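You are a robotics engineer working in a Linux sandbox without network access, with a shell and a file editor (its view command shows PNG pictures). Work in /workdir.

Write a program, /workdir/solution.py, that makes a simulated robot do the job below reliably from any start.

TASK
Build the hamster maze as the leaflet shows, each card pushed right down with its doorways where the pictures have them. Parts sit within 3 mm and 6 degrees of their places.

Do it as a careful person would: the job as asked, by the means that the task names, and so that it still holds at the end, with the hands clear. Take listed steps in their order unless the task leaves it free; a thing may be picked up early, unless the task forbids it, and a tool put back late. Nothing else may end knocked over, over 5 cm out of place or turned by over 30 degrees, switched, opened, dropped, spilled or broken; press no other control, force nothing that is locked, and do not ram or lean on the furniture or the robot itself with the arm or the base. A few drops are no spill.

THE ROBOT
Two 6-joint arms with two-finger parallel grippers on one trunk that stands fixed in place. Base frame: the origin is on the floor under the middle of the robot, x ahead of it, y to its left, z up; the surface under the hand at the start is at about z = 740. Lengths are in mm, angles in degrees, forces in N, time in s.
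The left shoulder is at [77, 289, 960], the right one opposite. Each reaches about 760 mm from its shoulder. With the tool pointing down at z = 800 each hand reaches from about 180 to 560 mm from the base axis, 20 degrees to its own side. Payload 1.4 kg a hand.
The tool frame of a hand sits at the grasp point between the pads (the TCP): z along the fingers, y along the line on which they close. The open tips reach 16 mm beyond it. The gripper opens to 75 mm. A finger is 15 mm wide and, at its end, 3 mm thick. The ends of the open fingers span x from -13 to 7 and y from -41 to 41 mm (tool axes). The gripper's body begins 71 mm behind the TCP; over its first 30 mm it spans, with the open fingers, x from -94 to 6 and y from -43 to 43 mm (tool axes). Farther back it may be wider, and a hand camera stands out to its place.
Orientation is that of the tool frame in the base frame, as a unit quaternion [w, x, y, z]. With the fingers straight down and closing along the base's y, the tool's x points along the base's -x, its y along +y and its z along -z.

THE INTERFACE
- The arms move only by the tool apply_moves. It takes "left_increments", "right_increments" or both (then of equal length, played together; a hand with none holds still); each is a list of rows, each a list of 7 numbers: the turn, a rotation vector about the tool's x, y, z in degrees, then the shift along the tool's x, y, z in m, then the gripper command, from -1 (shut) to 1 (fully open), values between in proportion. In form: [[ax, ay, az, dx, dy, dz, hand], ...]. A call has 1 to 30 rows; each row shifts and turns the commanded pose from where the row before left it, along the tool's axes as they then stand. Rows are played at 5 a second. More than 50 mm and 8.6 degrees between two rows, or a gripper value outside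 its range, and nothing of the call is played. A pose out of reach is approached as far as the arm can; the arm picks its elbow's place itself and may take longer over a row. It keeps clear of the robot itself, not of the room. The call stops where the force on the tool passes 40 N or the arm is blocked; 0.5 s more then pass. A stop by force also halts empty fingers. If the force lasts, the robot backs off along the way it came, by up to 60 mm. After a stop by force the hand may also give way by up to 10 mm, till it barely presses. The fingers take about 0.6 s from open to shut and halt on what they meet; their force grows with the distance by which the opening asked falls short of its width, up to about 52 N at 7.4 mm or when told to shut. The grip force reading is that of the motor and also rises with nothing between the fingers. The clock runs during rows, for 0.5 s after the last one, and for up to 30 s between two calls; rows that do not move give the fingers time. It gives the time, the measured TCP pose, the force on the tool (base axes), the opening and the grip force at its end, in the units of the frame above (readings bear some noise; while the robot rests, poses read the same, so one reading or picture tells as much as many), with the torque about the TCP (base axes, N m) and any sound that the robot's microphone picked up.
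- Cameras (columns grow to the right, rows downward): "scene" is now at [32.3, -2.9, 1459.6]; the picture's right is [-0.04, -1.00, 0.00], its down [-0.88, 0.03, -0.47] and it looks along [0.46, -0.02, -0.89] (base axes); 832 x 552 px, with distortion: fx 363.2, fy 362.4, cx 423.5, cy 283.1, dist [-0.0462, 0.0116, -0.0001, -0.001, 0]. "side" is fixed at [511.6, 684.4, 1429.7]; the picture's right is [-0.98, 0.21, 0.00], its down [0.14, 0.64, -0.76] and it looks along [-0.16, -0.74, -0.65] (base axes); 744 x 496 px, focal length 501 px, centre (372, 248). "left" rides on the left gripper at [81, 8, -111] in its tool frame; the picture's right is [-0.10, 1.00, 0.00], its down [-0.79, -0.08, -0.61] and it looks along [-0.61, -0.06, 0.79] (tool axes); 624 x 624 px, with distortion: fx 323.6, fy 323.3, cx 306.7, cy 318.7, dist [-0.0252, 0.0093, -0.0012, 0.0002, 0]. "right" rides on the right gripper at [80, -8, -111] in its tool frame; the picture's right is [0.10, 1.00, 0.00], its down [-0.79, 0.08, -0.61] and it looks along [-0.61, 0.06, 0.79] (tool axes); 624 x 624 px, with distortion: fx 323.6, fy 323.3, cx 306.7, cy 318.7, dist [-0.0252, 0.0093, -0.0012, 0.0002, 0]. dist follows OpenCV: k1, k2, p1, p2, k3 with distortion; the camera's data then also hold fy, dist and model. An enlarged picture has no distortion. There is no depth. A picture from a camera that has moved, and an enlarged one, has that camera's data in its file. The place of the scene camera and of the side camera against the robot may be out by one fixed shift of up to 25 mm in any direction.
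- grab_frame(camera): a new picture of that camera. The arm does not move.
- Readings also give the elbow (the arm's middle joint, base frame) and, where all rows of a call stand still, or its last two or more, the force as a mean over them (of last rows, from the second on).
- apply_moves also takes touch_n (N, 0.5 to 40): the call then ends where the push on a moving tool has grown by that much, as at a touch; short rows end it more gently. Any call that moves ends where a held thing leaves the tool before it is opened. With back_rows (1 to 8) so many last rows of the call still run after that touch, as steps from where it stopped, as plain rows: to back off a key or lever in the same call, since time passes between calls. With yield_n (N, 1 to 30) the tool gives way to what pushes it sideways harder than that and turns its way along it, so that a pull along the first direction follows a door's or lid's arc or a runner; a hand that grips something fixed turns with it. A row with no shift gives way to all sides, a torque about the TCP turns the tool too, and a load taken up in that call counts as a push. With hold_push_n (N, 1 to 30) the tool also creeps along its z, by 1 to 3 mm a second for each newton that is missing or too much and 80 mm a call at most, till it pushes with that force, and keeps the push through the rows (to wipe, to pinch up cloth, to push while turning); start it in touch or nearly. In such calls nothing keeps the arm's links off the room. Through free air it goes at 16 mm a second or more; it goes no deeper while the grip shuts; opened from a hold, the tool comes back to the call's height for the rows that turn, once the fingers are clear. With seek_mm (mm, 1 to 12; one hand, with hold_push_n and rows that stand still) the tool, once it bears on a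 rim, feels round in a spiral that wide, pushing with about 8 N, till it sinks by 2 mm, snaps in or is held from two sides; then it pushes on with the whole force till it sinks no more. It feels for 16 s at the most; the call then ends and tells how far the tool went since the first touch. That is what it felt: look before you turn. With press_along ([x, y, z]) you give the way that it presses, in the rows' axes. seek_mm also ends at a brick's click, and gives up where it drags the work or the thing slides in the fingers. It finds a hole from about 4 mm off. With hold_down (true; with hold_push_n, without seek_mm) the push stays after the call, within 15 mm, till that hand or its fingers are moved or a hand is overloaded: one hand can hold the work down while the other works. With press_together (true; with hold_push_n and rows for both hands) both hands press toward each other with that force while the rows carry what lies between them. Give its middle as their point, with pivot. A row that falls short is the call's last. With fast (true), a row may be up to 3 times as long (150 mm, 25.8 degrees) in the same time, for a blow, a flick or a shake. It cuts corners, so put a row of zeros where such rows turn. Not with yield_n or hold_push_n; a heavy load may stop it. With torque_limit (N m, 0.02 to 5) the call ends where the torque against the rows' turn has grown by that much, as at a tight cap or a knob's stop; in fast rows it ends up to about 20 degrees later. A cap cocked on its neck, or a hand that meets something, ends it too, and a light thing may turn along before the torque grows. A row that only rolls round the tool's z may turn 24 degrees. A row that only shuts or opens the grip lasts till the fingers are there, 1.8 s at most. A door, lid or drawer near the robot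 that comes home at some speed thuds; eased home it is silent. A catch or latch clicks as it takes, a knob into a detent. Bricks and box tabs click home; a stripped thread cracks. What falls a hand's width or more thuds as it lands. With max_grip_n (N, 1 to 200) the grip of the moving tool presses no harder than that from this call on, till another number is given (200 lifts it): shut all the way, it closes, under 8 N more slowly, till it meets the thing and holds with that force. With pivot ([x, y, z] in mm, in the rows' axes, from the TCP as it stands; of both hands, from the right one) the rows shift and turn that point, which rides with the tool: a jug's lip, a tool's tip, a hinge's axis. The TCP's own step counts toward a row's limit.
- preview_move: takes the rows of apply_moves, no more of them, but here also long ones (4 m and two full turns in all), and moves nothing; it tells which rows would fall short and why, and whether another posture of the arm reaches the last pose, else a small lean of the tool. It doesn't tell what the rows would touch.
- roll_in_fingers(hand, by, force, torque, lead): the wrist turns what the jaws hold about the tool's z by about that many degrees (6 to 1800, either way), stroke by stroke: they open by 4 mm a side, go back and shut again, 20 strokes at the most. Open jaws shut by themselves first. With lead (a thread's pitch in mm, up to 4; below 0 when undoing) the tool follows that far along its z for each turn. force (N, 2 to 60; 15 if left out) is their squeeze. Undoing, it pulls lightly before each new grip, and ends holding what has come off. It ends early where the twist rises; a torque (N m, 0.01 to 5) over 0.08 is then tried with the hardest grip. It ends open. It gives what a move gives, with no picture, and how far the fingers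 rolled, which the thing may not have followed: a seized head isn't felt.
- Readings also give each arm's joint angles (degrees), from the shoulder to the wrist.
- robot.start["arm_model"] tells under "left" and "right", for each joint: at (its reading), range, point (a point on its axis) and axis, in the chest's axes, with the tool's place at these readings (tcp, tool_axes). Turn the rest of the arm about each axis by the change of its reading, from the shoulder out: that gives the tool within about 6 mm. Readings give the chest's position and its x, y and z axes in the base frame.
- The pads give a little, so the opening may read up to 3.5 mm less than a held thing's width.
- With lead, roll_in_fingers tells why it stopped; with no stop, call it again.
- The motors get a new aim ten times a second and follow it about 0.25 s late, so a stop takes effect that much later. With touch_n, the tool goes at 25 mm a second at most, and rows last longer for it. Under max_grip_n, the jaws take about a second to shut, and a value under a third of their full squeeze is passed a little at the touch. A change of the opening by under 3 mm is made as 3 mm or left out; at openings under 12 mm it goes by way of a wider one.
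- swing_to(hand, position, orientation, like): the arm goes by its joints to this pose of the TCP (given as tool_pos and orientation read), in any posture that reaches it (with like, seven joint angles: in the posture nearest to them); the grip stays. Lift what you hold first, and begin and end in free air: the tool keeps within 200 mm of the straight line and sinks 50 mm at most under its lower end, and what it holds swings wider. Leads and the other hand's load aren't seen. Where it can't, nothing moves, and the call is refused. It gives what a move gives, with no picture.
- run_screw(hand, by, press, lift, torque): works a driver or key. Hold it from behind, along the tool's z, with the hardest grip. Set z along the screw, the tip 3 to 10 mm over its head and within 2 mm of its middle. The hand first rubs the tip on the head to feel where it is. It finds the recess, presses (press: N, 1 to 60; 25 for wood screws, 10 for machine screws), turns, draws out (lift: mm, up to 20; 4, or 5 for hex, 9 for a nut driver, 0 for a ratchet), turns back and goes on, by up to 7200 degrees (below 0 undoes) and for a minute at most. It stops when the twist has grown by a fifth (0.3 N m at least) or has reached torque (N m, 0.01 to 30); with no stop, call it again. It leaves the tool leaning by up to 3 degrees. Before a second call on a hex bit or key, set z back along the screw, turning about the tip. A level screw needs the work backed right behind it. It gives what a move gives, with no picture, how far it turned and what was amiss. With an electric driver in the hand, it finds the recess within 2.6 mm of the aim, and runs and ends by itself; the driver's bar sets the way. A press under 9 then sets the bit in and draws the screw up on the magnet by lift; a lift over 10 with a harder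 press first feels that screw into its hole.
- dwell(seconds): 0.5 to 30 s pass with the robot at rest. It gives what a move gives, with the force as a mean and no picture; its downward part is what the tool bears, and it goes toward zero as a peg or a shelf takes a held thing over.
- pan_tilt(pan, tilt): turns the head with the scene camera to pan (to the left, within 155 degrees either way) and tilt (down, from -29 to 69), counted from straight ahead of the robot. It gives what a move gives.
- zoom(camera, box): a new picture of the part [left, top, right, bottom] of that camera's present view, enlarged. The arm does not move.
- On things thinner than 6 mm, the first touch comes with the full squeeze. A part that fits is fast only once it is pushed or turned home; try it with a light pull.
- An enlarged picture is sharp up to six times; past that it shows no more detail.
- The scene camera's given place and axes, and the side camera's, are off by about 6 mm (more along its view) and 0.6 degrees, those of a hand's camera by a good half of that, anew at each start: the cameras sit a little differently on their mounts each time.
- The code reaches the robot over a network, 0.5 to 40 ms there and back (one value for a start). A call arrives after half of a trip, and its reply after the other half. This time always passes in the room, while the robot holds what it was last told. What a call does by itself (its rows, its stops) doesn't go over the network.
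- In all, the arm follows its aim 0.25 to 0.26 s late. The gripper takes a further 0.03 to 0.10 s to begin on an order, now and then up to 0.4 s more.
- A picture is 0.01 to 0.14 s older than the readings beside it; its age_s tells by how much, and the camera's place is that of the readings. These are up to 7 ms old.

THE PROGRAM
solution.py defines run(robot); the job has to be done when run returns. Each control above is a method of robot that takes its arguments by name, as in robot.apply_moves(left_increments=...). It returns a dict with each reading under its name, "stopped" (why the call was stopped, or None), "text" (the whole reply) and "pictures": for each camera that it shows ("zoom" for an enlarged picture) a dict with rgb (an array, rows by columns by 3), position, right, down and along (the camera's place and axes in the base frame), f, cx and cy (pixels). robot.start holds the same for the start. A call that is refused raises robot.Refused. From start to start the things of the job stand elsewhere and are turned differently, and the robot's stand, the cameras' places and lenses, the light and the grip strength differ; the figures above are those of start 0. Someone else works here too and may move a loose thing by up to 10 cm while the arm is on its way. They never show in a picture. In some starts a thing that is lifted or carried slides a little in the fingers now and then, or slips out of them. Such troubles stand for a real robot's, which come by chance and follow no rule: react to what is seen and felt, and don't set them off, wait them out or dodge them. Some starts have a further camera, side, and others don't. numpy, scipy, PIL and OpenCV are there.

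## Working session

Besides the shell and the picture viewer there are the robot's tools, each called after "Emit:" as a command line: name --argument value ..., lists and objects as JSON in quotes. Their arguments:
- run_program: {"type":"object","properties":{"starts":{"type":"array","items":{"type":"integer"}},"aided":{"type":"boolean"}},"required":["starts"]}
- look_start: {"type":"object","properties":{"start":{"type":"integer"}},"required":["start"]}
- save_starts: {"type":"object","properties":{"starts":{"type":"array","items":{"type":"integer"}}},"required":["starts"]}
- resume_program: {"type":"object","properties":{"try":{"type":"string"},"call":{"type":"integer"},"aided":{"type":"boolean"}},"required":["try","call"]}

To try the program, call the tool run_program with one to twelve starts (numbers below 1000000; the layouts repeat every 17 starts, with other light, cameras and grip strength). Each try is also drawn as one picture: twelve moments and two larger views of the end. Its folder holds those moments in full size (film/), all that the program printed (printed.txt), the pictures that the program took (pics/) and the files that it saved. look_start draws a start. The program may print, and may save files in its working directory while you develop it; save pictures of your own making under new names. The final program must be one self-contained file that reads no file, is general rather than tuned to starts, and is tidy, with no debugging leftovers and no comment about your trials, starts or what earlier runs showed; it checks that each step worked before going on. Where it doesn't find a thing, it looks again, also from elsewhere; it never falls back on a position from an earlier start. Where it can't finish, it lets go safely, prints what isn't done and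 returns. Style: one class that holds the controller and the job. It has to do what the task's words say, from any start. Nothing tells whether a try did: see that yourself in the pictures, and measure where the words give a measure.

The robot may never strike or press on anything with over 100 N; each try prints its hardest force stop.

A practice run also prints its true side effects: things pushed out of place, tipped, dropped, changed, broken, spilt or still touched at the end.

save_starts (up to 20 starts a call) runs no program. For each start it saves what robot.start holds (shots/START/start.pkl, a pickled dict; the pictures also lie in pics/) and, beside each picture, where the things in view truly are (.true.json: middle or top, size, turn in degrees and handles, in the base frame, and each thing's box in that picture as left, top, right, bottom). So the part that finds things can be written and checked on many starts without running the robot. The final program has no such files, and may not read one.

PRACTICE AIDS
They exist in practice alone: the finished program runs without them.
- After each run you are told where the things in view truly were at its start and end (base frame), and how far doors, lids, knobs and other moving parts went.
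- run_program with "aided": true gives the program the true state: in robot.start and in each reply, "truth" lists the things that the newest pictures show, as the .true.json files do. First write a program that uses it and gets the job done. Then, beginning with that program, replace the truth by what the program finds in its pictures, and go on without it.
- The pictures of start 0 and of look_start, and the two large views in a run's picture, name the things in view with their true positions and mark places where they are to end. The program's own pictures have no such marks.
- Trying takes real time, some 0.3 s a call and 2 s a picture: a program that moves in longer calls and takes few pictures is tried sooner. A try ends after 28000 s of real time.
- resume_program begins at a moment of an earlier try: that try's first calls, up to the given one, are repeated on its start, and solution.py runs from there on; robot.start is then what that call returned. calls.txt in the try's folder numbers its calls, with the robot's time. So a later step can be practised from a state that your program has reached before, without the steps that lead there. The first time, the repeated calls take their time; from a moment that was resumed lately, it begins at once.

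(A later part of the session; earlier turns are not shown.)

```bash
cd /workdir; cp -r src src_ok1; for s in 77 127 45 46 47 48 49 50; do echo "== $s"; ./Q $s | grep -v "^$" | grep -v "IN True *[0-9.]*$" | cut -c1-170; done; ./S 48 200 | sed -n '/PICK right hurdle/,/PICK left hurdle/p'
```

```text
== 77
80 right hurdle left 31.1 set
120 right hurdle right 7.0 IN
   !!  167 SHORT right None ["right hand out of reach, approached as far as the arm can: row 1 (row 1: the arm can't take that pose from this posture; short
 True 0.69
185 left hurdle left 16.3 set
221 left hurdle left 8.4 set
== 127
25 purple cup left 25.9 set
107 right hurdle right 41.4 set
144 right hurdle right 19.0 set
178 right hurdle right 3.9 IN False 3.09
218 right hurdle right 2.8 SLID@262 C@262 C@277 C@289 C@305 C@326 C@342 C@358 set
   !!  369 SETBACK the right hurdle has not gone into its seat
673 orange card right 1.6 IN(high) True 
== 45
21 purple cup right 17.5 set
== 46
22 purple cup left 15.5 set set
56 purple cup left 8.7 SLID@74 set
128 right hurdle left 22.8 set
168 right hurdle left 3.5 set
201 right hurdle left 3.4 set
232 right hurdle left 3.4 set
== 47
65 right hurdle left 7.0 C@107 IN(high) True 0.91
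== 48
289 white card right 5.2 SLID@334 IN(high) True 
377 green gate right 7.5 SLID@398 IN(high) True 
== 49
66 right hurdle left 3.5 SLID@84 set
107 right hurdle left 3.5 set
141 right hurdle left 3.5
   !!  148 SETBACK the right hurdle is not where it was
219 left hurdle left 3.7 set set set
== 50
22 purple cup left 10.2
   !!  27 SETBACK the purple cup is not where it was
382 green gate right 11.5 SLID@407 IN(high) True 
 67 PICK right hurdle left 3.9 width 12 span 12 gape 22 [0.16 -0.3 -0.94] [-70.85 327.76 23.44]
 72 follow 0.95 162 1.0 [-0.03 -0.21 -0.06]
 75 follow 0.96 159 0.88 [0.34 0.22 0.14]
 80 follow 0.9 151 0.69 [0.57 0.19 -0.02]
 82 at grasp [0.13 -0.21 0.79 0.01 -1.05 0.14]
 83 width 11.2
 84 TRUE striped hurdle [-67. 316. 9.] yaw -60.0 tilt 0 foot 0.0
 87 held 0.84 72 [-0. 0.09 -0. -0.11 0. 0.07] slid 0.84 72 [0.01 -0.09 0.29] 0.24 
 87 TRUE held minus est [-0.1 0.77 0.12] tilt 0 est 1.12
 87 PLACE 3.2 [0. -93. 6.] [0. 0. 1.] True
 94 side view scene 0.89 508 [0.48 0.22 -0.49 -0.08 0.09 -0.08] [0.17 0.05 0.31]
 94 closely 0.53 87 [-1.13 0.02 0.61 -0.1 -0.21 0.27] slid 0.52 62 [-0.13 -6.4 -3.57] 19.07 
 94 TRUE held minus est [4.44 -0.19 2.15] tilt 1 est 0.39
 98 held 0.88 76 [0. 0.05 0. -0.1 0. 0.03] slid 0.86 74 [0.03 0.14 0.07] 0.32 
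 98 TRUE held minus est [0.24 2.93 1.55] tilt 1 est 1.02
 98 hover [-0.22 1.3 2.6 -0.29 1.6 2.5] 8.93
 100 held 0.9 78 [0. 0.04 0. -0.11 0. 0.09] slid 0.87 76 [0.02 0.12 0.08] 0.29 
 100 TRUE held minus est [0.39 2.2 1.3] tilt 1 est 0.76
 100 hover [0.33 0.37 2.59 0.11 1.28 2.51] 7.26
 101 held 0.9 77 [0. 0.04 0. -0.11 0. 0.09] slid 0.88 76 [0.02 0.13 0.13] 0.38 
 101 TRUE held minus est [0.6 2.31 1.33] tilt 1 est 0.71
 101 hover [0.48 0.26 2.59 0.25 1.22 2.51] 7.19
 105 down [-0.49 -0.56 1.49 -0.04 0.42 -1.29]
 106 down [-0.98 -0.09 1.05 -0.37 0.27 0.33]
 107 down [-0.56 -0.18 -0.36 -0.04 0.05 0.2]
 107 IN right hurdle True
 113 TRUE striped hurdle [0. -90. 17.] yaw -90.0 tilt 5 foot 6.0
 114 examine right hurdle [0. -93. 15.] 0.71 107 0.5 [0.37 -90.67 15.] [0. 0. 1.] [(0.79, 0), (0.74, 180), (0.46, 90), (0.4, 90)]
 114 study [0.79 0.74 0.46 0.4]
 118 examine right hurdle [0.37 -90.67 15.] 0.9 104 1.0 [0.22 -90.88 15.] [0. 0. 1.] [(1.11, 0), (0.84, 180), (0.83, 139), (0.63, 158)]
 118 study [1.89 1.58 0.94 0.92]
 118 placed True 2.16
 123 examine left hurdle [-134.08 173.8 9.] 0.97 146 0.97 [-134.2 174.11 9.] [-0. 0. 1.] [(1.19, 0), (1.1, 180), (0.62, 57), (0.62, 36)]
 123 study [1.19 1.1 0.62 0.62]
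 127 examine left hurdle [-134.2 174.11 9.] 0.92 149 1.0 [-134.11 174.14 9.] [-0. 0. 1.] [(1.15, 0), (1.0, 180), (0.8, 90), (0.79, 90)]
 127 study [2.33 2.1 1.04 1.04]
 127 PICK left hurdle left 2.4 width 12 span 12 gape 22 [0. -0. -1.] [-134.48 173.22 24.]
```

```bash
cd /workdir; ./L 46 | awk '$1>=168 && $1<=300' | grep "PICK\|PLACE\|gripped\|TRUE\|at grasp\|width\|held " | cut -c1-170 | head -50
```

```text
 168 PICK right hurdle left 3.5 width 12 span 12 gape 22 [0.08 0.33 -0.94] [-7.11 325.89 23.44]
 178 at grasp [0.15 0.25 0.3 0.06 0.16 -0.02]
 179 width 11.2
 181 gripped 0.89 75 [0.11 0.56 0.04 0.15 0.57 0.08] [0.17 0.53 0.33 0.52 0.49 0.22] [0.52 0.12 -0.15 0.58 0.01 -0.13]
 181 gripped 0.89 75 [0.11 0.57 0.04 0.11 0.42 0.06] [0.17 0.53 0.33 0.52 0.49 0.22] [0.53 0.12 -0.15 0.59 0.01 -0.13]
 181 gripped 0.86 74 [0.1 0.56 0.03 0.07 0.31 0.04] [0.17 0.54 0.33 0.55 0.49 0.22] [0.52 0.12 -0.15 0.64 -0.01 -0.15]
 183 held 0.68 57 [-0. -0.12 0. 0.06 0. -0.05] slid 0.67 56 [-0.02 -0.28 0.61] 0.67 
 183 TRUE held minus est [-0.07 0.09 -0.47] tilt 0 est 0.34
 183 PLACE 10.1 [-110. -200. 0.] [0. 0. 1.] False
 186 held 0.71 59 [-0. 0.09 -0. -0.03 -0. 0.] slid 0.72 60 [-0.01 -0.31 -0.42] 0.99 
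 186 TRUE held minus est [0.4 0.26 -0.65] tilt 0 est 0.21
 191 held 0.71 59 [-0. 0.08 -0. -0.05 -0. 0.11] slid 0.72 60 [0. -0.24 -0.14] 0.54 
 191 TRUE held minus est [-0.11 -0.49 0.] tilt 0 est 0.03
 200 TRUE striped hurdle [-109. -201. 9.] yaw 90.0 tilt 0 foot 0.0
 201 PICK right hurdle left 3.4 width 12 span 12 gape 22 [0. -0.34 -0.94] [-108.86 -189.12 23.44]
 213 at grasp [-0.15 1.17 -0.08 -0.25 0.07 -0.08]
 214 width 11.2
 216 gripped 0.9 79 [-0.04 -0.42 0.09 -0.38 -0.33 0.7] [0.08 0.54 0.32 0.45 0.52 0.21] [0.3 0.27 -0.11 0.55 0.39 0.54]
 216 gripped 0.91 80 [-0.04 -0.42 0.09 -0.38 -0.38 0.92] [0.08 0.54 0.32 0.44 0.52 0.21] [0.3 0.27 -0.11 0.54 0.39 0.54]
 216 gripped 0.9 76 [-0.03 -0.49 0.06 -0.39 -0.49 1.15] [0.08 0.55 0.33 0.44 0.53 0.22] [0.35 0.28 -0.15 0.59 0.39 0.52]
 218 held 0.74 63 [-0. 0.1 -0. -0.07 0. 0.02] slid 0.77 66 [0.01 -0.27 -0.05] 0.48 
 218 TRUE held minus est [0.44 0.64 -0.2] tilt 1 est 0.23
 218 PLACE 10.0 [-110. -200. 0.] [0. 0. 1.] False
 220 held 0.72 61 [-0. 0.12 -0.01 -0.1 -0. 0.04] slid 0.77 66 [0.01 -0.31 -0.19] 0.68 
 220 TRUE held minus est [0.56 0.6 -0.27] tilt 0 est 0.39
 222 held 0.78 67 [-0. 0.1 -0. -0.09 -0. 0.12] slid 0.81 70 [0.03 -0.4 0.33] 0.78 
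 222 TRUE held minus est [0.6 0.99 -0.3] tilt 1 est 0.25
 231 TRUE striped hurdle [-108. -199. 9.] yaw 90.0 tilt 0 foot 0.0
 232 PICK right hurdle left 3.4 width 12 span 12 gape 22 [-0. -0.34 -0.94] [-108.44 -187.41 23.44]
 244 at grasp [-0.79 -0.46 0.35 0.05 -0.11 -0.22]
 245 width 11.4
 247 gripped 0.9 79 [-0.08 -0.37 0.08 -0.25 -0.16 -0.22] [0.07 0.54 0.33 0.68 0.47 0.21] [0.29 0.07 -0.08 0.07 0.25 -0.26]
 247 gripped 0.9 79 [-0.08 -0.41 0.08 -0.18 -0.12 -0.13] [0.07 0.54 0.33 0.68 0.47 0.22] [0.35 0.07 -0.08 0.07 0.18 -0.27]
 247 gripped 0.9 76 [-0.07 -0.14 0.09 -0.58 -0.14 -0.] [0.07 0.58 0.33 0.61 0.47 0.21] [-0. 0.08 -0.03 0.13 0.58 -0.25]
 249 held 0.73 66 [-0. 0.07 -0. -0.08 -0. 0.01] slid 0.77 69 [0.03 -0.23 0.05] 0.4 
 249 TRUE held minus est [0.51 0.98 0.2] tilt 0 est 0.14
 249 PLACE 10.1 [-110. -200. 0.] [0. 0. 1.] False
 251 held 0.72 65 [-0. 0.06 -0. -0.06 -0. -0.02] slid 0.77 70 [0.02 -0.25 -0.09] 0.49 
 251 TRUE held minus est [0.11 0.48 -0.29] tilt 0 est 0.12
 253 held 0.76 69 [-0. 0.07 -0. -0.11 -0. 0.14] slid 0.79 71 [0.03 -1.02 1.5] 2.25 
 253 TRUE held minus est [0.07 0.36 0.14] tilt 0 est 0.01
 263 PICK right hurdle left 3.4 width 12 span 12 gape 22 [0. -0.34 -0.94] [-109.32 -187.68 23.44]
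 275 at grasp [0.14 -0.82 -0.35 0.08 0.07 0.02]
 276 width 11.1
 278 gripped 0.88 77 [-0.1 -0.52 0.12 -0.35 0. -0.15] [0.07 0.53 0.33 0.57 0.46 0.2] [0.4 0.06 -0.1 -0.05 0.35 -0.14]
 278 gripped 0.89 78 [-0.1 -0.51 0.12 -0.35 0.01 -0.19] [0.07 0.53 0.33 0.57 0.46 0.2] [0.4 0.06 -0.1 -0.05 0.35 -0.14]
 278 gripped 0.88 79 [-0.12 -1.06 0.12 0.57 0.13 -0.35] [0.07 0.48 0.34 0.66 0.47 0.21] [1.18 0.03 -0.16 -0.19 -0.57 -0.22]
 280 held 0.75 67 [-0. 0.09 -0. -0.09 -0. 0.01] slid 0.75 67 [0.01 -0.4 0.33] 0.78 
 280 TRUE held minus est [0.55 -0.07 0.29] tilt 1 est 0.31
 280 PLACE 1.5 [0. -93. 6.] [0. 0. 1.] True
```

```bash
cd /workdir; ./L 49 | awk '$1>=66 && $1<=300' | grep "PICK\|PLACE\|gripped\|TRUE\|at grasp\|width\|held \|SETB" | cut -c1-170 | head -60
```

```text
 66 PICK right hurdle left 3.5 width 12 span 12 gape 22 [0.34 -0.03 -0.94] [-90.55 381.13 23.44]
 76 at grasp [-0.15 0.2 1.03 0.24 0.12 -0.05]
 77 width 11.2
 79 gripped 0.89 78 [0.11 0.06 -0.03 0.45 -0.09 0.03] [0.54 0.1 0.32 0.47 0.4 0.23] [0.07 0.04 -0.07 0.44 0.05 -0.13]
 79 gripped 0.89 78 [0.11 0.06 -0.03 0.4 -0.08 0.09] [0.54 0.1 0.32 0.47 0.4 0.23] [0.07 0.04 -0.07 0.44 0.05 -0.13]
 79 gripped 0.89 75 [0.03 0.07 -0. 0.34 -0.06 0.16] [0.57 0.1 0.33 0.47 0.41 0.23] [0.01 0.03 -0.01 0.43 0.03 -0.11]
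 81 held 0.71 64 [-0. -0.07 -0. -0.01 -0. -0.04] slid 0.72 65 [0.01 -0.27 0.22] 0.6 
 81 TRUE held minus est [0.21 -0.44 -0.02] tilt 0 est 0.25
 81 PLACE 10.1 [-110. -200. 0.] [0. 0. 1.] False
 84 held 0.58 52 [0. 0.02 0. -0.01 0. 0.08] slid 0.75 68 [0.02 0.8 2.88] 5.1 SLID
 84 TRUE held minus est [0.56 -1.5 -1.02] tilt 2 est 2.91
 91 held 0.76 70 [0. -0.01 0. -0.04 0. 0.12] slid 0.73 67 [0. -0.47 0.76] 1.21 
 91 TRUE held minus est [1.24 -1.82 -1.1] tilt 1 est 0.46
 100 TRUE striped hurdle [-109. -202. 9.] yaw -60.0 tilt 0 foot 0.0
 107 PICK right hurdle left 3.5 width 12 span 12 gape 22 [0.17 -0.3 -0.94] [-115.32 -190.73 23.44]
 117 at grasp [-0.6 0.92 -0.64 -0.09 -0.12 -0.01]
 118 width 11.2
 120 gripped 0.87 76 [-0.2 0.23 0.01 0.23 -0.59 -0.05] [0.28 0.52 0.33 0.47 0.51 0.22] [-0.28 0.19 0.09 0.57 0.1 -0.26]
 120 gripped 0.89 77 [-0.18 0.2 -0. 0.26 -0.62 -0.09] [0.28 0.51 0.33 0.47 0.5 0.22] [-0.25 0.19 0.07 0.57 0.08 -0.27]
 120 gripped 0.91 77 [-0.17 0.18 -0.01 0.29 -0.64 -0.13] [0.28 0.51 0.33 0.47 0.5 0.22] [-0.23 0.19 0.06 0.57 0.07 -0.26]
 122 held 0.67 60 [0. 0.02 -0. -0.09 0. 0.04] slid 0.7 63 [0.01 -0.84 1.68] 2.14 
 122 TRUE held minus est [-0.04 0.82 0.99] tilt 1 est 0.71
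 122 PLACE 10.1 [-110. -200. 0.] [0. 0. 1.] False
 124 held 0.68 61 [0. 0.04 0. -0.08 0. -0.] slid 0.7 63 [0.02 -0.2 0.56] 0.52 
 124 TRUE held minus est [-0.45 0.1 1.52] tilt 0 est 0.29
 126 held 0.7 63 [-0. 0.01 -0. -0.09 0. 0.14] slid 0.68 60 [0.04 -0.31 -2.09] 3.26 
 126 TRUE held minus est [0.02 -0.33 -0.08] tilt 0 est 0.23
 134 TRUE striped hurdle [-109. -199. 9.] yaw -60.0 tilt 0 foot 0.0
 140 TRUE striped hurdle [68. 367. 9.] yaw -106.0 tilt 0 foot 0.0
 141 PICK right hurdle left 3.5 width 12 span 12 gape 22 [0.17 -0.3 -0.94] [-115.71 -188.14 23.44]
 147 TRUE striped hurdle [-87. -252. 9.] yaw -62.0 tilt 0 foot 0.0
 148 SETBACK the right hurdle is not where it was
 159 PICK right hurdle left 5.7 width 12 span 12 gape 22 [0.08 -0.15 -0.98] [-95.16 -235.7 26.9]
 177 at grasp [-0.53 0.26 -0.75 0.19 0.04 -0.01]
 178 width 11.2
 180 gripped 0.8 59 [-0.01 -0.14 0.02 -0.16 -0.39 -0.05] [0.19 0.38 0.34 0.45 0.52 0.21] [0.01 0.14 -0.09 0.25 0.32 -0.09]
 180 gripped 0.81 59 [-0. -0.14 0.02 -0.21 -0.31 -0.1] [0.19 0.38 0.34 0.45 0.52 0.21] [0.01 0.14 -0.09 0.27 0.33 -0.1]
 180 gripped 0.8 61 [0.01 -0.17 0.01 -0.26 -0.22 -0.15] [0.18 0.37 0.34 0.45 0.52 0.21] [0.03 0.14 -0.11 0.28 0.33 -0.1]
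 182 held 0.77 58 [-0. 0.01 -0.01 -0.03 -0. 0.16] slid 0.81 60 [0. -0.36 0.05] 0.56 
 182 TRUE held minus est [0.12 0.6 0.54] tilt 1 est 0.76
 182 PLACE 1.4 [0. -93. 6.] [0. 0. 1.] True
 188 TRUE held minus est [-0.33 -0.09 0.23] tilt 1 est 1.26
 191 held 0.78 59 [-0. 0.04 -0. -0.08 -0. 0.] slid 0.81 61 [-0.02 -0.59 0.06] 1.02 
 191 TRUE held minus est [0.74 -1.09 -0.27] tilt 1 est 0.77
 195 held 0.75 57 [-0. 0.04 -0. -0.05 -0. -0.01] slid 0.77 58 [-0. -0.62 0.19] 1.01 
 195 TRUE held minus est [0.25 -0.86 -0.17] tilt 1 est 1.01
 200 held 0.77 58 [-0. 0.04 -0. -0.03 -0. -0.05] slid 0.79 59 [0. -0.59 0.15] 0.96 
 200 TRUE held minus est [0.22 -0.09 -0.02] tilt 1 est 0.71
 208 TRUE striped hurdle [0. -93. 15.] yaw -89.0 tilt 0 foot 6.0
 219 PICK left hurdle left 3.7 width 12 span 12 gape 22 [0. 0. -1.] [70.92 375.7 24.]
 234 at grasp [0.22 0.4 0.66 -0.16 0.24 0.02]
 235 width 11.2
 237 gripped 0.89 100 [-0.03 0.02 0.15 0.64 0.14 -0.52] [0.1 0.29 0.36 0.62 0.38 0.2] [-0.09 0.09 0.23 0.31 0.57 -0.52]
 237 gripped 0.88 99 [-0.03 0.02 0.15 0.63 0.12 -0.58] [0.1 0.29 0.36 0.62 0.38 0.2] [-0.09 0.09 0.23 0.32 0.58 -0.52]
 237 gripped 0.88 98 [-0.05 -0.03 0.16 0.5 0.11 -0.65] [0.11 0.29 0.36 0.65 0.38 0.2] [-0.12 0.09 0.22 0.3 0.45 -0.53]
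 239 held 0.83 95 [0. -0.04 -0. -0.08 0. 0.11] slid 0.83 95 [0.11 -0.07 0.41] 0.44 
 239 TRUE held minus est [-0.09 -0.12 0.35] tilt 0 est 0.99
 239 PLACE 8.7 [-70. 330. 0.] [0. 0. 1.] False
 242 held 0.8 91 [0.01 0.02 0. 0.05 0. -0.17] slid 0.86 99 [-0.04 -0.04 3.08] 2.48 
 242 TRUE held minus est [1.5 0.2 -1.26] tilt 2 est 1.19
```

```bash
cd /workdir && ls && wc -l src/* && cat src/h_job.py
```

```text
L
Q
S
build.py
dev
mont.py
pics
runs
shots
solution.py
src
src_ctx3
src_ctx5
src_ctx7
src_ctx8
src_ctx9
src_ok1
start0
tab.py
   155 src/a_geometry.py
   268 src/b_model.py
   383 src/c_vision.py
    96 src/d_arm.py
   264 src/e_parts.py
   195 src/f_class.py
   337 src/g_see.py
   287 src/h_job.py
     4 src/y_run.py
  1989 total

    # ------------------------------------------------------------ handling

    def giving_way(self, part):
        """The scenery as the fingers meet it at a part: the cards beside a loose one tilt a little in their racks."""
        bodies = [self.maze, self.board, self.room]
        for other in self.parts:
            if other is not part and other.pose is not None:
                gives = part.loose and not other.done and other.feet.max() > 30
                side = np.sign(apply(inv(other.pose), part.pose[:3, 3])[1])
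                bodies.append(moved(other.pose @ shift(y=-2.5 * side * gives), other.shape))
        return joined(bodies)

    def pick(self, part):
        """Take a part up; gives the arm that holds it."""
        if not part.known:
            self.find(part)
        move = best_pick(self.arms, part, relief_of(self.giving_way(part)))
        if move.cost >= BARRED:
            raise self.Setback("no hand can bring the " + part.name + " to its place")
        arm, grasp, width = move.arm, move.tool, move.grasp.width
        part.pose = part.pose @ move.twin
        gape = widest_gape(relief_of(self.scenery(part)), part.pose @ grasp, move.span, 5)
        self.log("PICK", part.name, arm.hand, round(move.cost, 1), "width", width, "span", move.span, "gape", gape, getattr(move, "skew", ""), (part.pose @ grasp)[:3, 2], (part.pose @ grasp)[:3, 3])  #D
        self.set_grip(arm, move.span + gape)
        self.approach(arm, part.pose @ grasp, 45)
        self.follow(arm, part)
        self.descend(arm, shift(z=24) @ part.pose @ grasp, ROUGHLY)
        self.follow(arm, part)
        self.descend(arm, part.pose @ grasp, np.array([2, 0.4 + gape / 20, 4, 1.5, 2, 1.5]), 4)
        self.follow(arm, part)
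        self.settle(arm, part.pose @ grasp, pose(FINGERTIP), np.array([1.2, 1.5 if part.loose else 0.7, 1, 1.2, 2, 1]))
        self.log("at grasp", gap(part.pose @ grasp @ pose(FINGERTIP), tool_at(arm) @ pose(FINGERTIP)))  #D
        self.set_grip(arm, 0, max_grip_n=part.squeeze if part.loose or width < 10 else GENTLE)
        self.log("width", arm.width)  #D
        if not max(1.5, width - 4.5) < arm.width < move.span + gape - 1.5:
            part.known = not part.loose
            self.set_grip(arm, move.span + gape)
            raise self.Setback("the fingers have missed the " + part.name)
        self.take_hold(arm, part, move.grasp.tool)
        return arm

    def rise(self, arm, height):
        self.stroke(arm, shift(z=height) @ tool_at(arm), free=False)

    def release(self, arm, rest):
        """Let go of the part in a hand, which then has the given pose, and draw the hand up."""
        part, arm.held = arm.held, None
        self.play(arm, [arm.joints], free=False)
        gape = widest_gape(relief_of(self.scenery(part)), tool_at(arm), arm.width, max(5, 12.5 - arm.width))
        self.set_grip(arm, arm.width + gape)
        part.pose = rest
        self.rise(arm, 45)

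    def set_down(self, arm, place):
        """Put a loose part down on its way."""
        part = arm.held
        self.approach(arm, place.pose @ inv(arm.hold), 45)
        self.watch(arm)
        self.descend(arm, shift(z=12) @ place.pose @ inv(arm.hold), ROUGHLY)
        self.watch(arm)
        for depth in (2, 5, 8):
            self.stroke(arm, shift(z=-depth) @ place.pose @ inv(arm.hold), 3, free=False)
            self.log("set down", gap(place.pose, tool_at(arm) @ arm.hold), (tool_at(arm) @ arm.hold)[2, 3] - place.pose[2, 3])  #D
            if (tool_at(arm) @ arm.hold)[2, 3] < place.pose[2, 3] + 1:
                break
        self.release(arm, place.rest)
        part.known = False

    def line_up(self, arm, goal, rim, slack, feet):
        """Bring what a hand holds over a goal's rim, onto the arc on which the shoulder alone lets it in.

        The other joints then stay as they are, and add no scatter.
        """
        def hover():
            entering = joints_for(arm, shift(z=rim - 1) @ goal @ inv(arm.hold))[0]
            return tool_at(arm, dipped(arm, entering, arm.hold, goal[2, 3] + rim + HOVER))

        allowed = np.array([*slack * 0.45, 3.5, 1, 0.7, np.degrees(0.45 * slack[1] / max(20, feet[:, 0].max()))])
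        self.descend(arm, shift(z=2) @ hover(), ROUGHLY, 3)
        for _ in range(3):
            self.watch(arm) if arm.held else self.look(arm)
            miss = misses(feet, tool_at(arm, dipped(arm, arm.joints, arm.hold, goal[2, 3] + rim - 1)) @ arm.hold, goal)
            self.log("hover", miss[[0, 3]].ravel(), (tool_at(arm) @ arm.hold)[2, 3] - goal[2, 3] - rim)  #D
            if (np.abs(miss[:, :2]) < 0.65 * slack).all():
                break
            self.settle(arm, hover(), arm.hold, allowed, dip=True)

    def sink(self, arm, goal, rim, entry=np.zeros(3), insist=0.6):
        """Bring what a hand holds down to a goal, in short steps; gives the height at which it stops."""
        hold = arm.hold

        def way(z):
            return pose(entry * np.interp(z - rim, [-25, -8, -3], [0, -1.2, 1])) @ shift(z=z) @ goal @ inv(hold)

        height, stalls = (tool_at(arm) @ hold)[2, 3] - goal[2, 3], 0
        while stalls < 2 and height > 0.5:
            if height > rim - 1.5:
                low = min(height - 3, max(height - 8, rim - 3.5))
                path = list(np.linspace(arm.joints, dipped(arm, arm.joints, hold, goal[2, 3] + low), 3)[1:])
            else:
                path = joints_for(arm, np.array([way(z) for z in np.linspace(height, max(height - 6.5, -4), 5)[1:]]))[0]
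            self.play(arm, path, free=False, insist=insist)
            before, height = height, (tool_at(arm) @ hold)[2, 3] - goal[2, 3]
            stalls = stalls + (0.7 if height > rim + 1.5 else 1) if before - height < 1.5 else 0
            self.log("down", gap(goal, tool_at(arm) @ hold))  #D
        return height

    def insert(self, arm, goal, rim):
        """Put the part in a hand into a seat and let go of it; tells whether it went in."""
        part = arm.held
        self.approach(arm, goal @ inv(arm.hold), max(45, rim + 20))
        self.watch(arm, closely=True)
        for aside in ((0, 0), (0, 0), (0, 0), (1, 0), (-1, 0), (0, 0.5), (0, -0.5)):
            aim = goal @ shift(*part.slack * aside)
            self.line_up(arm, pose(part.entry) @ aim, rim, part.slack, part.feet)
            down = self.sink(arm, aim, rim, part.entry) < 1
            if down or misses(part.feet, self.watch(arm, closely=True), goal)[:, 2].max() < 0.8 * rim - 1:
                self.log("IN", part.name, down)  #D
                self.release(arm, goal)
                return True
            self.log("CAUGHT", misses(part.feet, tool_at(arm) @ arm.hold, goal)[[0, 3]].ravel())  #D
            self.stroke(arm, shift(z=rim + 12) @ goal @ inv(arm.hold), 4, free=False)
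        return False

    def put_back(self, arm):
        """Free a hand of a part that will not go in, to take it anew."""
        part = arm.held
        if part.loose:
            self.set_down(arm, best_place(self.arms, arm, relief_of(self.scenery(part)), False))
        elif not self.insert(arm, part.home, RACK_TOP):
            raise self.Setback("the " + part.name + " will not go back into its rack")

    def press(self, part):
        """Push a card down in its seat with shut fingers, where it stands highest; gives how high it then feels."""
        relief, half = relief_of(self.scenery(part)), part.feet.max()
        spot = np.clip(30 * part.pose[2, 0], -0.6, 0.6) * half
        pushes = [push for yaw in (0, 90) for push in top_grasps(part.top + 3, spot + np.linspace(-0.3, 0.3, 7) * half, (0,), yaw, 4, yaw / 10)]
        costs = np.array([grasp_costs(arm, relief, part.pose, pushes, -3, 15) for arm in self.arms])
        a, k = least(costs + [push.cost + 4 * size(push.tool[:2, 2]) + abs(apply(push.tool, FINGERTIP)[0] - spot) / 15 for push in pushes])
        if costs[a, k] >= BARRED:
            raise self.Setback("no hand can push the " + part.name + " down")
        arm, tool = self.arms[a], part.pose @ pushes[k].tool
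        arm.hold = pose(min(TIP_CORNERS, key=lambda corner: apply(tool, corner)[2]), tool[:3, :3].T @ part.goal[:3, :3])
        along = apply(inv(part.goal) @ tool, arm.hold[:3, 3])[0]
        below = part.goal @ shift(along, 0, part.top - 4)
        rim = max(4, apply(inv(below) @ part.pose, (along, 0, part.top))[2])
        self.set_grip(arm, 0, max_grip_n=15)
        self.approach(arm, tool, 25)
        self.look(arm)
        self.line_up(arm, below, rim + 1, np.array([6, 1.4]), np.zeros((4, 3)))
        high = self.sink(arm, below, rim - 1) - 4
        self.log("pressed", high)  #D
        for aside in (3, -3, 0):
            if high > 1.5:
                high = self.sink(arm, below @ shift(aside), np.inf, insist=2) - 4
                self.log("pressed", high)  #D
        self.rise(arm, 40)
        return high

    def inspect(self, part):
        """Look across a card or the flag in its seat, and correct its pose; gives the doubt about its height."""
        views = []
        if part.feet.max() < 30:
            for arm in self.arms:
                self.park(arm)
            views.append(self.side_view(part, part.goal))
        arm, tool = self.viewpoint(part, [part.goal, part.goal @ spin(2, 180)])
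        if arm:
            self.approach(arm, tool, 0)
            views.append(self.look_at(arm, part))
        starts = [shift(z=z) @ part.goal for z in (0, 5, 10, 16, 22, 28, 35, 42)]
        starts += [part.goal @ spin(2, angle) for angle in (-45, -30, -15, 15, 30, 45) if part.swivel > 1]
        fit = max((fit_edges(views, part.shape, start, part.seating, (8, 6, 4, 3, 2, 2)) for start in starts),
                  key=lambda fit: fit.share - fit.pose[2, 3] / 200)
        self.log("inspect", arm.hand, round(fit.share, 2), int(fit.count), gap(part.goal, fit.pose), fit.doubt)  #D
        part.pose = fit.pose
        if fit.share < 0.5:
            part.known = False
            raise self.Setback("the " + part.name + " is not in its seat")
        return fit.doubt[2]

    def check(self, part):
        """Look at a part that has been let go in its seat, and push a card down that stands high."""
        def height():
            return misses(part.feet, part.pose, part.goal)[:, 2].max()

        if part.loose:
            part.known = False
            self.find(part)
            miss = min(np.abs(misses(part.feet, part.pose @ twin, part.goal)).max() for twin in part.twins)
            part.done = miss < 2.8 and part.pose[2, 2] > 0.995
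            self.log("placed", part.done, miss)  #D
            return
        doubt = self.inspect(part)
        if part.swivel > 1:
            part.done = height() < 2.5 and size(gap(part.goal, part.pose)[3:]) < 5
        else:
            part.done = height() + doubt < 2
            for _ in range(3):
                if not part.done:
                    felt = self.press(part)
                    doubt = self.inspect(part)
                    part.done = felt < 2 and height() < 1.5 + 2 * doubt or height() + doubt < 2
        self.log("placed", part.done)  #D
        part.pose = part.goal if part.done else part.pose

    def advance(self, part):
        """Bring a part to its goal, or a move nearer to it."""
        arm = next((arm for arm in self.arms if arm.held is part), None) or self.pick(part)
        place = best_place(self.arms, arm, relief_of(self.scenery(part)), True)
        self.log("PLACE", round(place.cost, 1), place.pose[:3, 3], place.pose[:3, 2], place.rest is None)  #D
        if place.rest is not None:
            self.set_down(arm, place)
        elif self.insert(arm, place.pose, part.rim):
            self.check(part)
        else:
            self.put_back(arm)
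            raise self.Setback("the " + part.name + " has not gone into its seat")

    def recover(self):
        """Draw the hands up after a setback, and mark the posture that led to it."""
        if self.latest:
            self.latest[0].shunned.append(self.latest[1])
        for arm in self.arms:
            if arm.held and arm.width < arm.held_width - 2:
                part, frame, arm.held = arm.held, tool_at(arm) @ arm.hold, None
                part.pose, part.known = shift(z=-frame[2, 3]) @ frame, False
            if tool_at(arm)[2, 3] < 100:
                self.rise(arm, 45)

    def do_step(self, parts):
        """Work on the parts of one of the leaflet's steps, each in turn, until all are in place."""
        while not all(part.done for part in parts):
            waiting = [arm.held for arm in self.arms if arm.held] or [part for part in parts if not part.done]
            part = max(waiting, key=lambda part: min(part.patience, PATIENCE - 5))
            if part.patience <= 0:
                raise self.Setback("the " + part.name + " will not go to its place")
            part.patience -= 1
            try:
                self.advance(part)
            except self.Setback as setback:
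                self.log("SETBACK", setback)  #D
                self.setback()  #D
                part.patience -= 1
                self.recover()
        for arm in self.arms:
            arm.shunned = []

    def prepare(self):
        """Find the cameras' places on the hands, the kit and the loose parts."""
        for arm in self.arms:
            self.find_mount(arm)
        self.find_kit()
        for arm in self.arms:
            self.look(arm)
        self.survey()

    def let_go(self, arm):
        """Free a hand when the job is given up: the part goes back, or else down on what is under it."""
        try:
            self.put_back(arm)
        except self.Setback:
            if arm.held:
                room = headroom(relief_of(self.scenery()), apply(tool_at(arm), self.hand_skin(arm)), 0).min()
                self.stroke(arm, shift(z=-max(0, room)) @ tool_at(arm), free=False)
                self.release(arm, tool_at(arm) @ arm.hold)

    def build(self):
        troubles = self.Setback, self.robot.Refused
        try:
            self.prepare()
            steps = [self.parts[:3]] + [[part] for part in self.parts[3:]]
            steps = [steps[k] for k in self.STEPS]  #D
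            for parts in steps:
                self.do_step(parts)
        except troubles as trouble:
            print("Stopped, as", trouble)
        for arm in sorted(self.arms, key=lambda arm: not arm.held):
            try:
                if arm.held:
                    self.let_go(arm)
                self.park(arm)
            except troubles as trouble:
                print("The", arm.hand, "hand is not clear, as", trouble)
        undone = [part.name for part in self.parts if not part.done]
        print("Not in place: " + ", ".join(undone) if undone else "The maze is built.")
```

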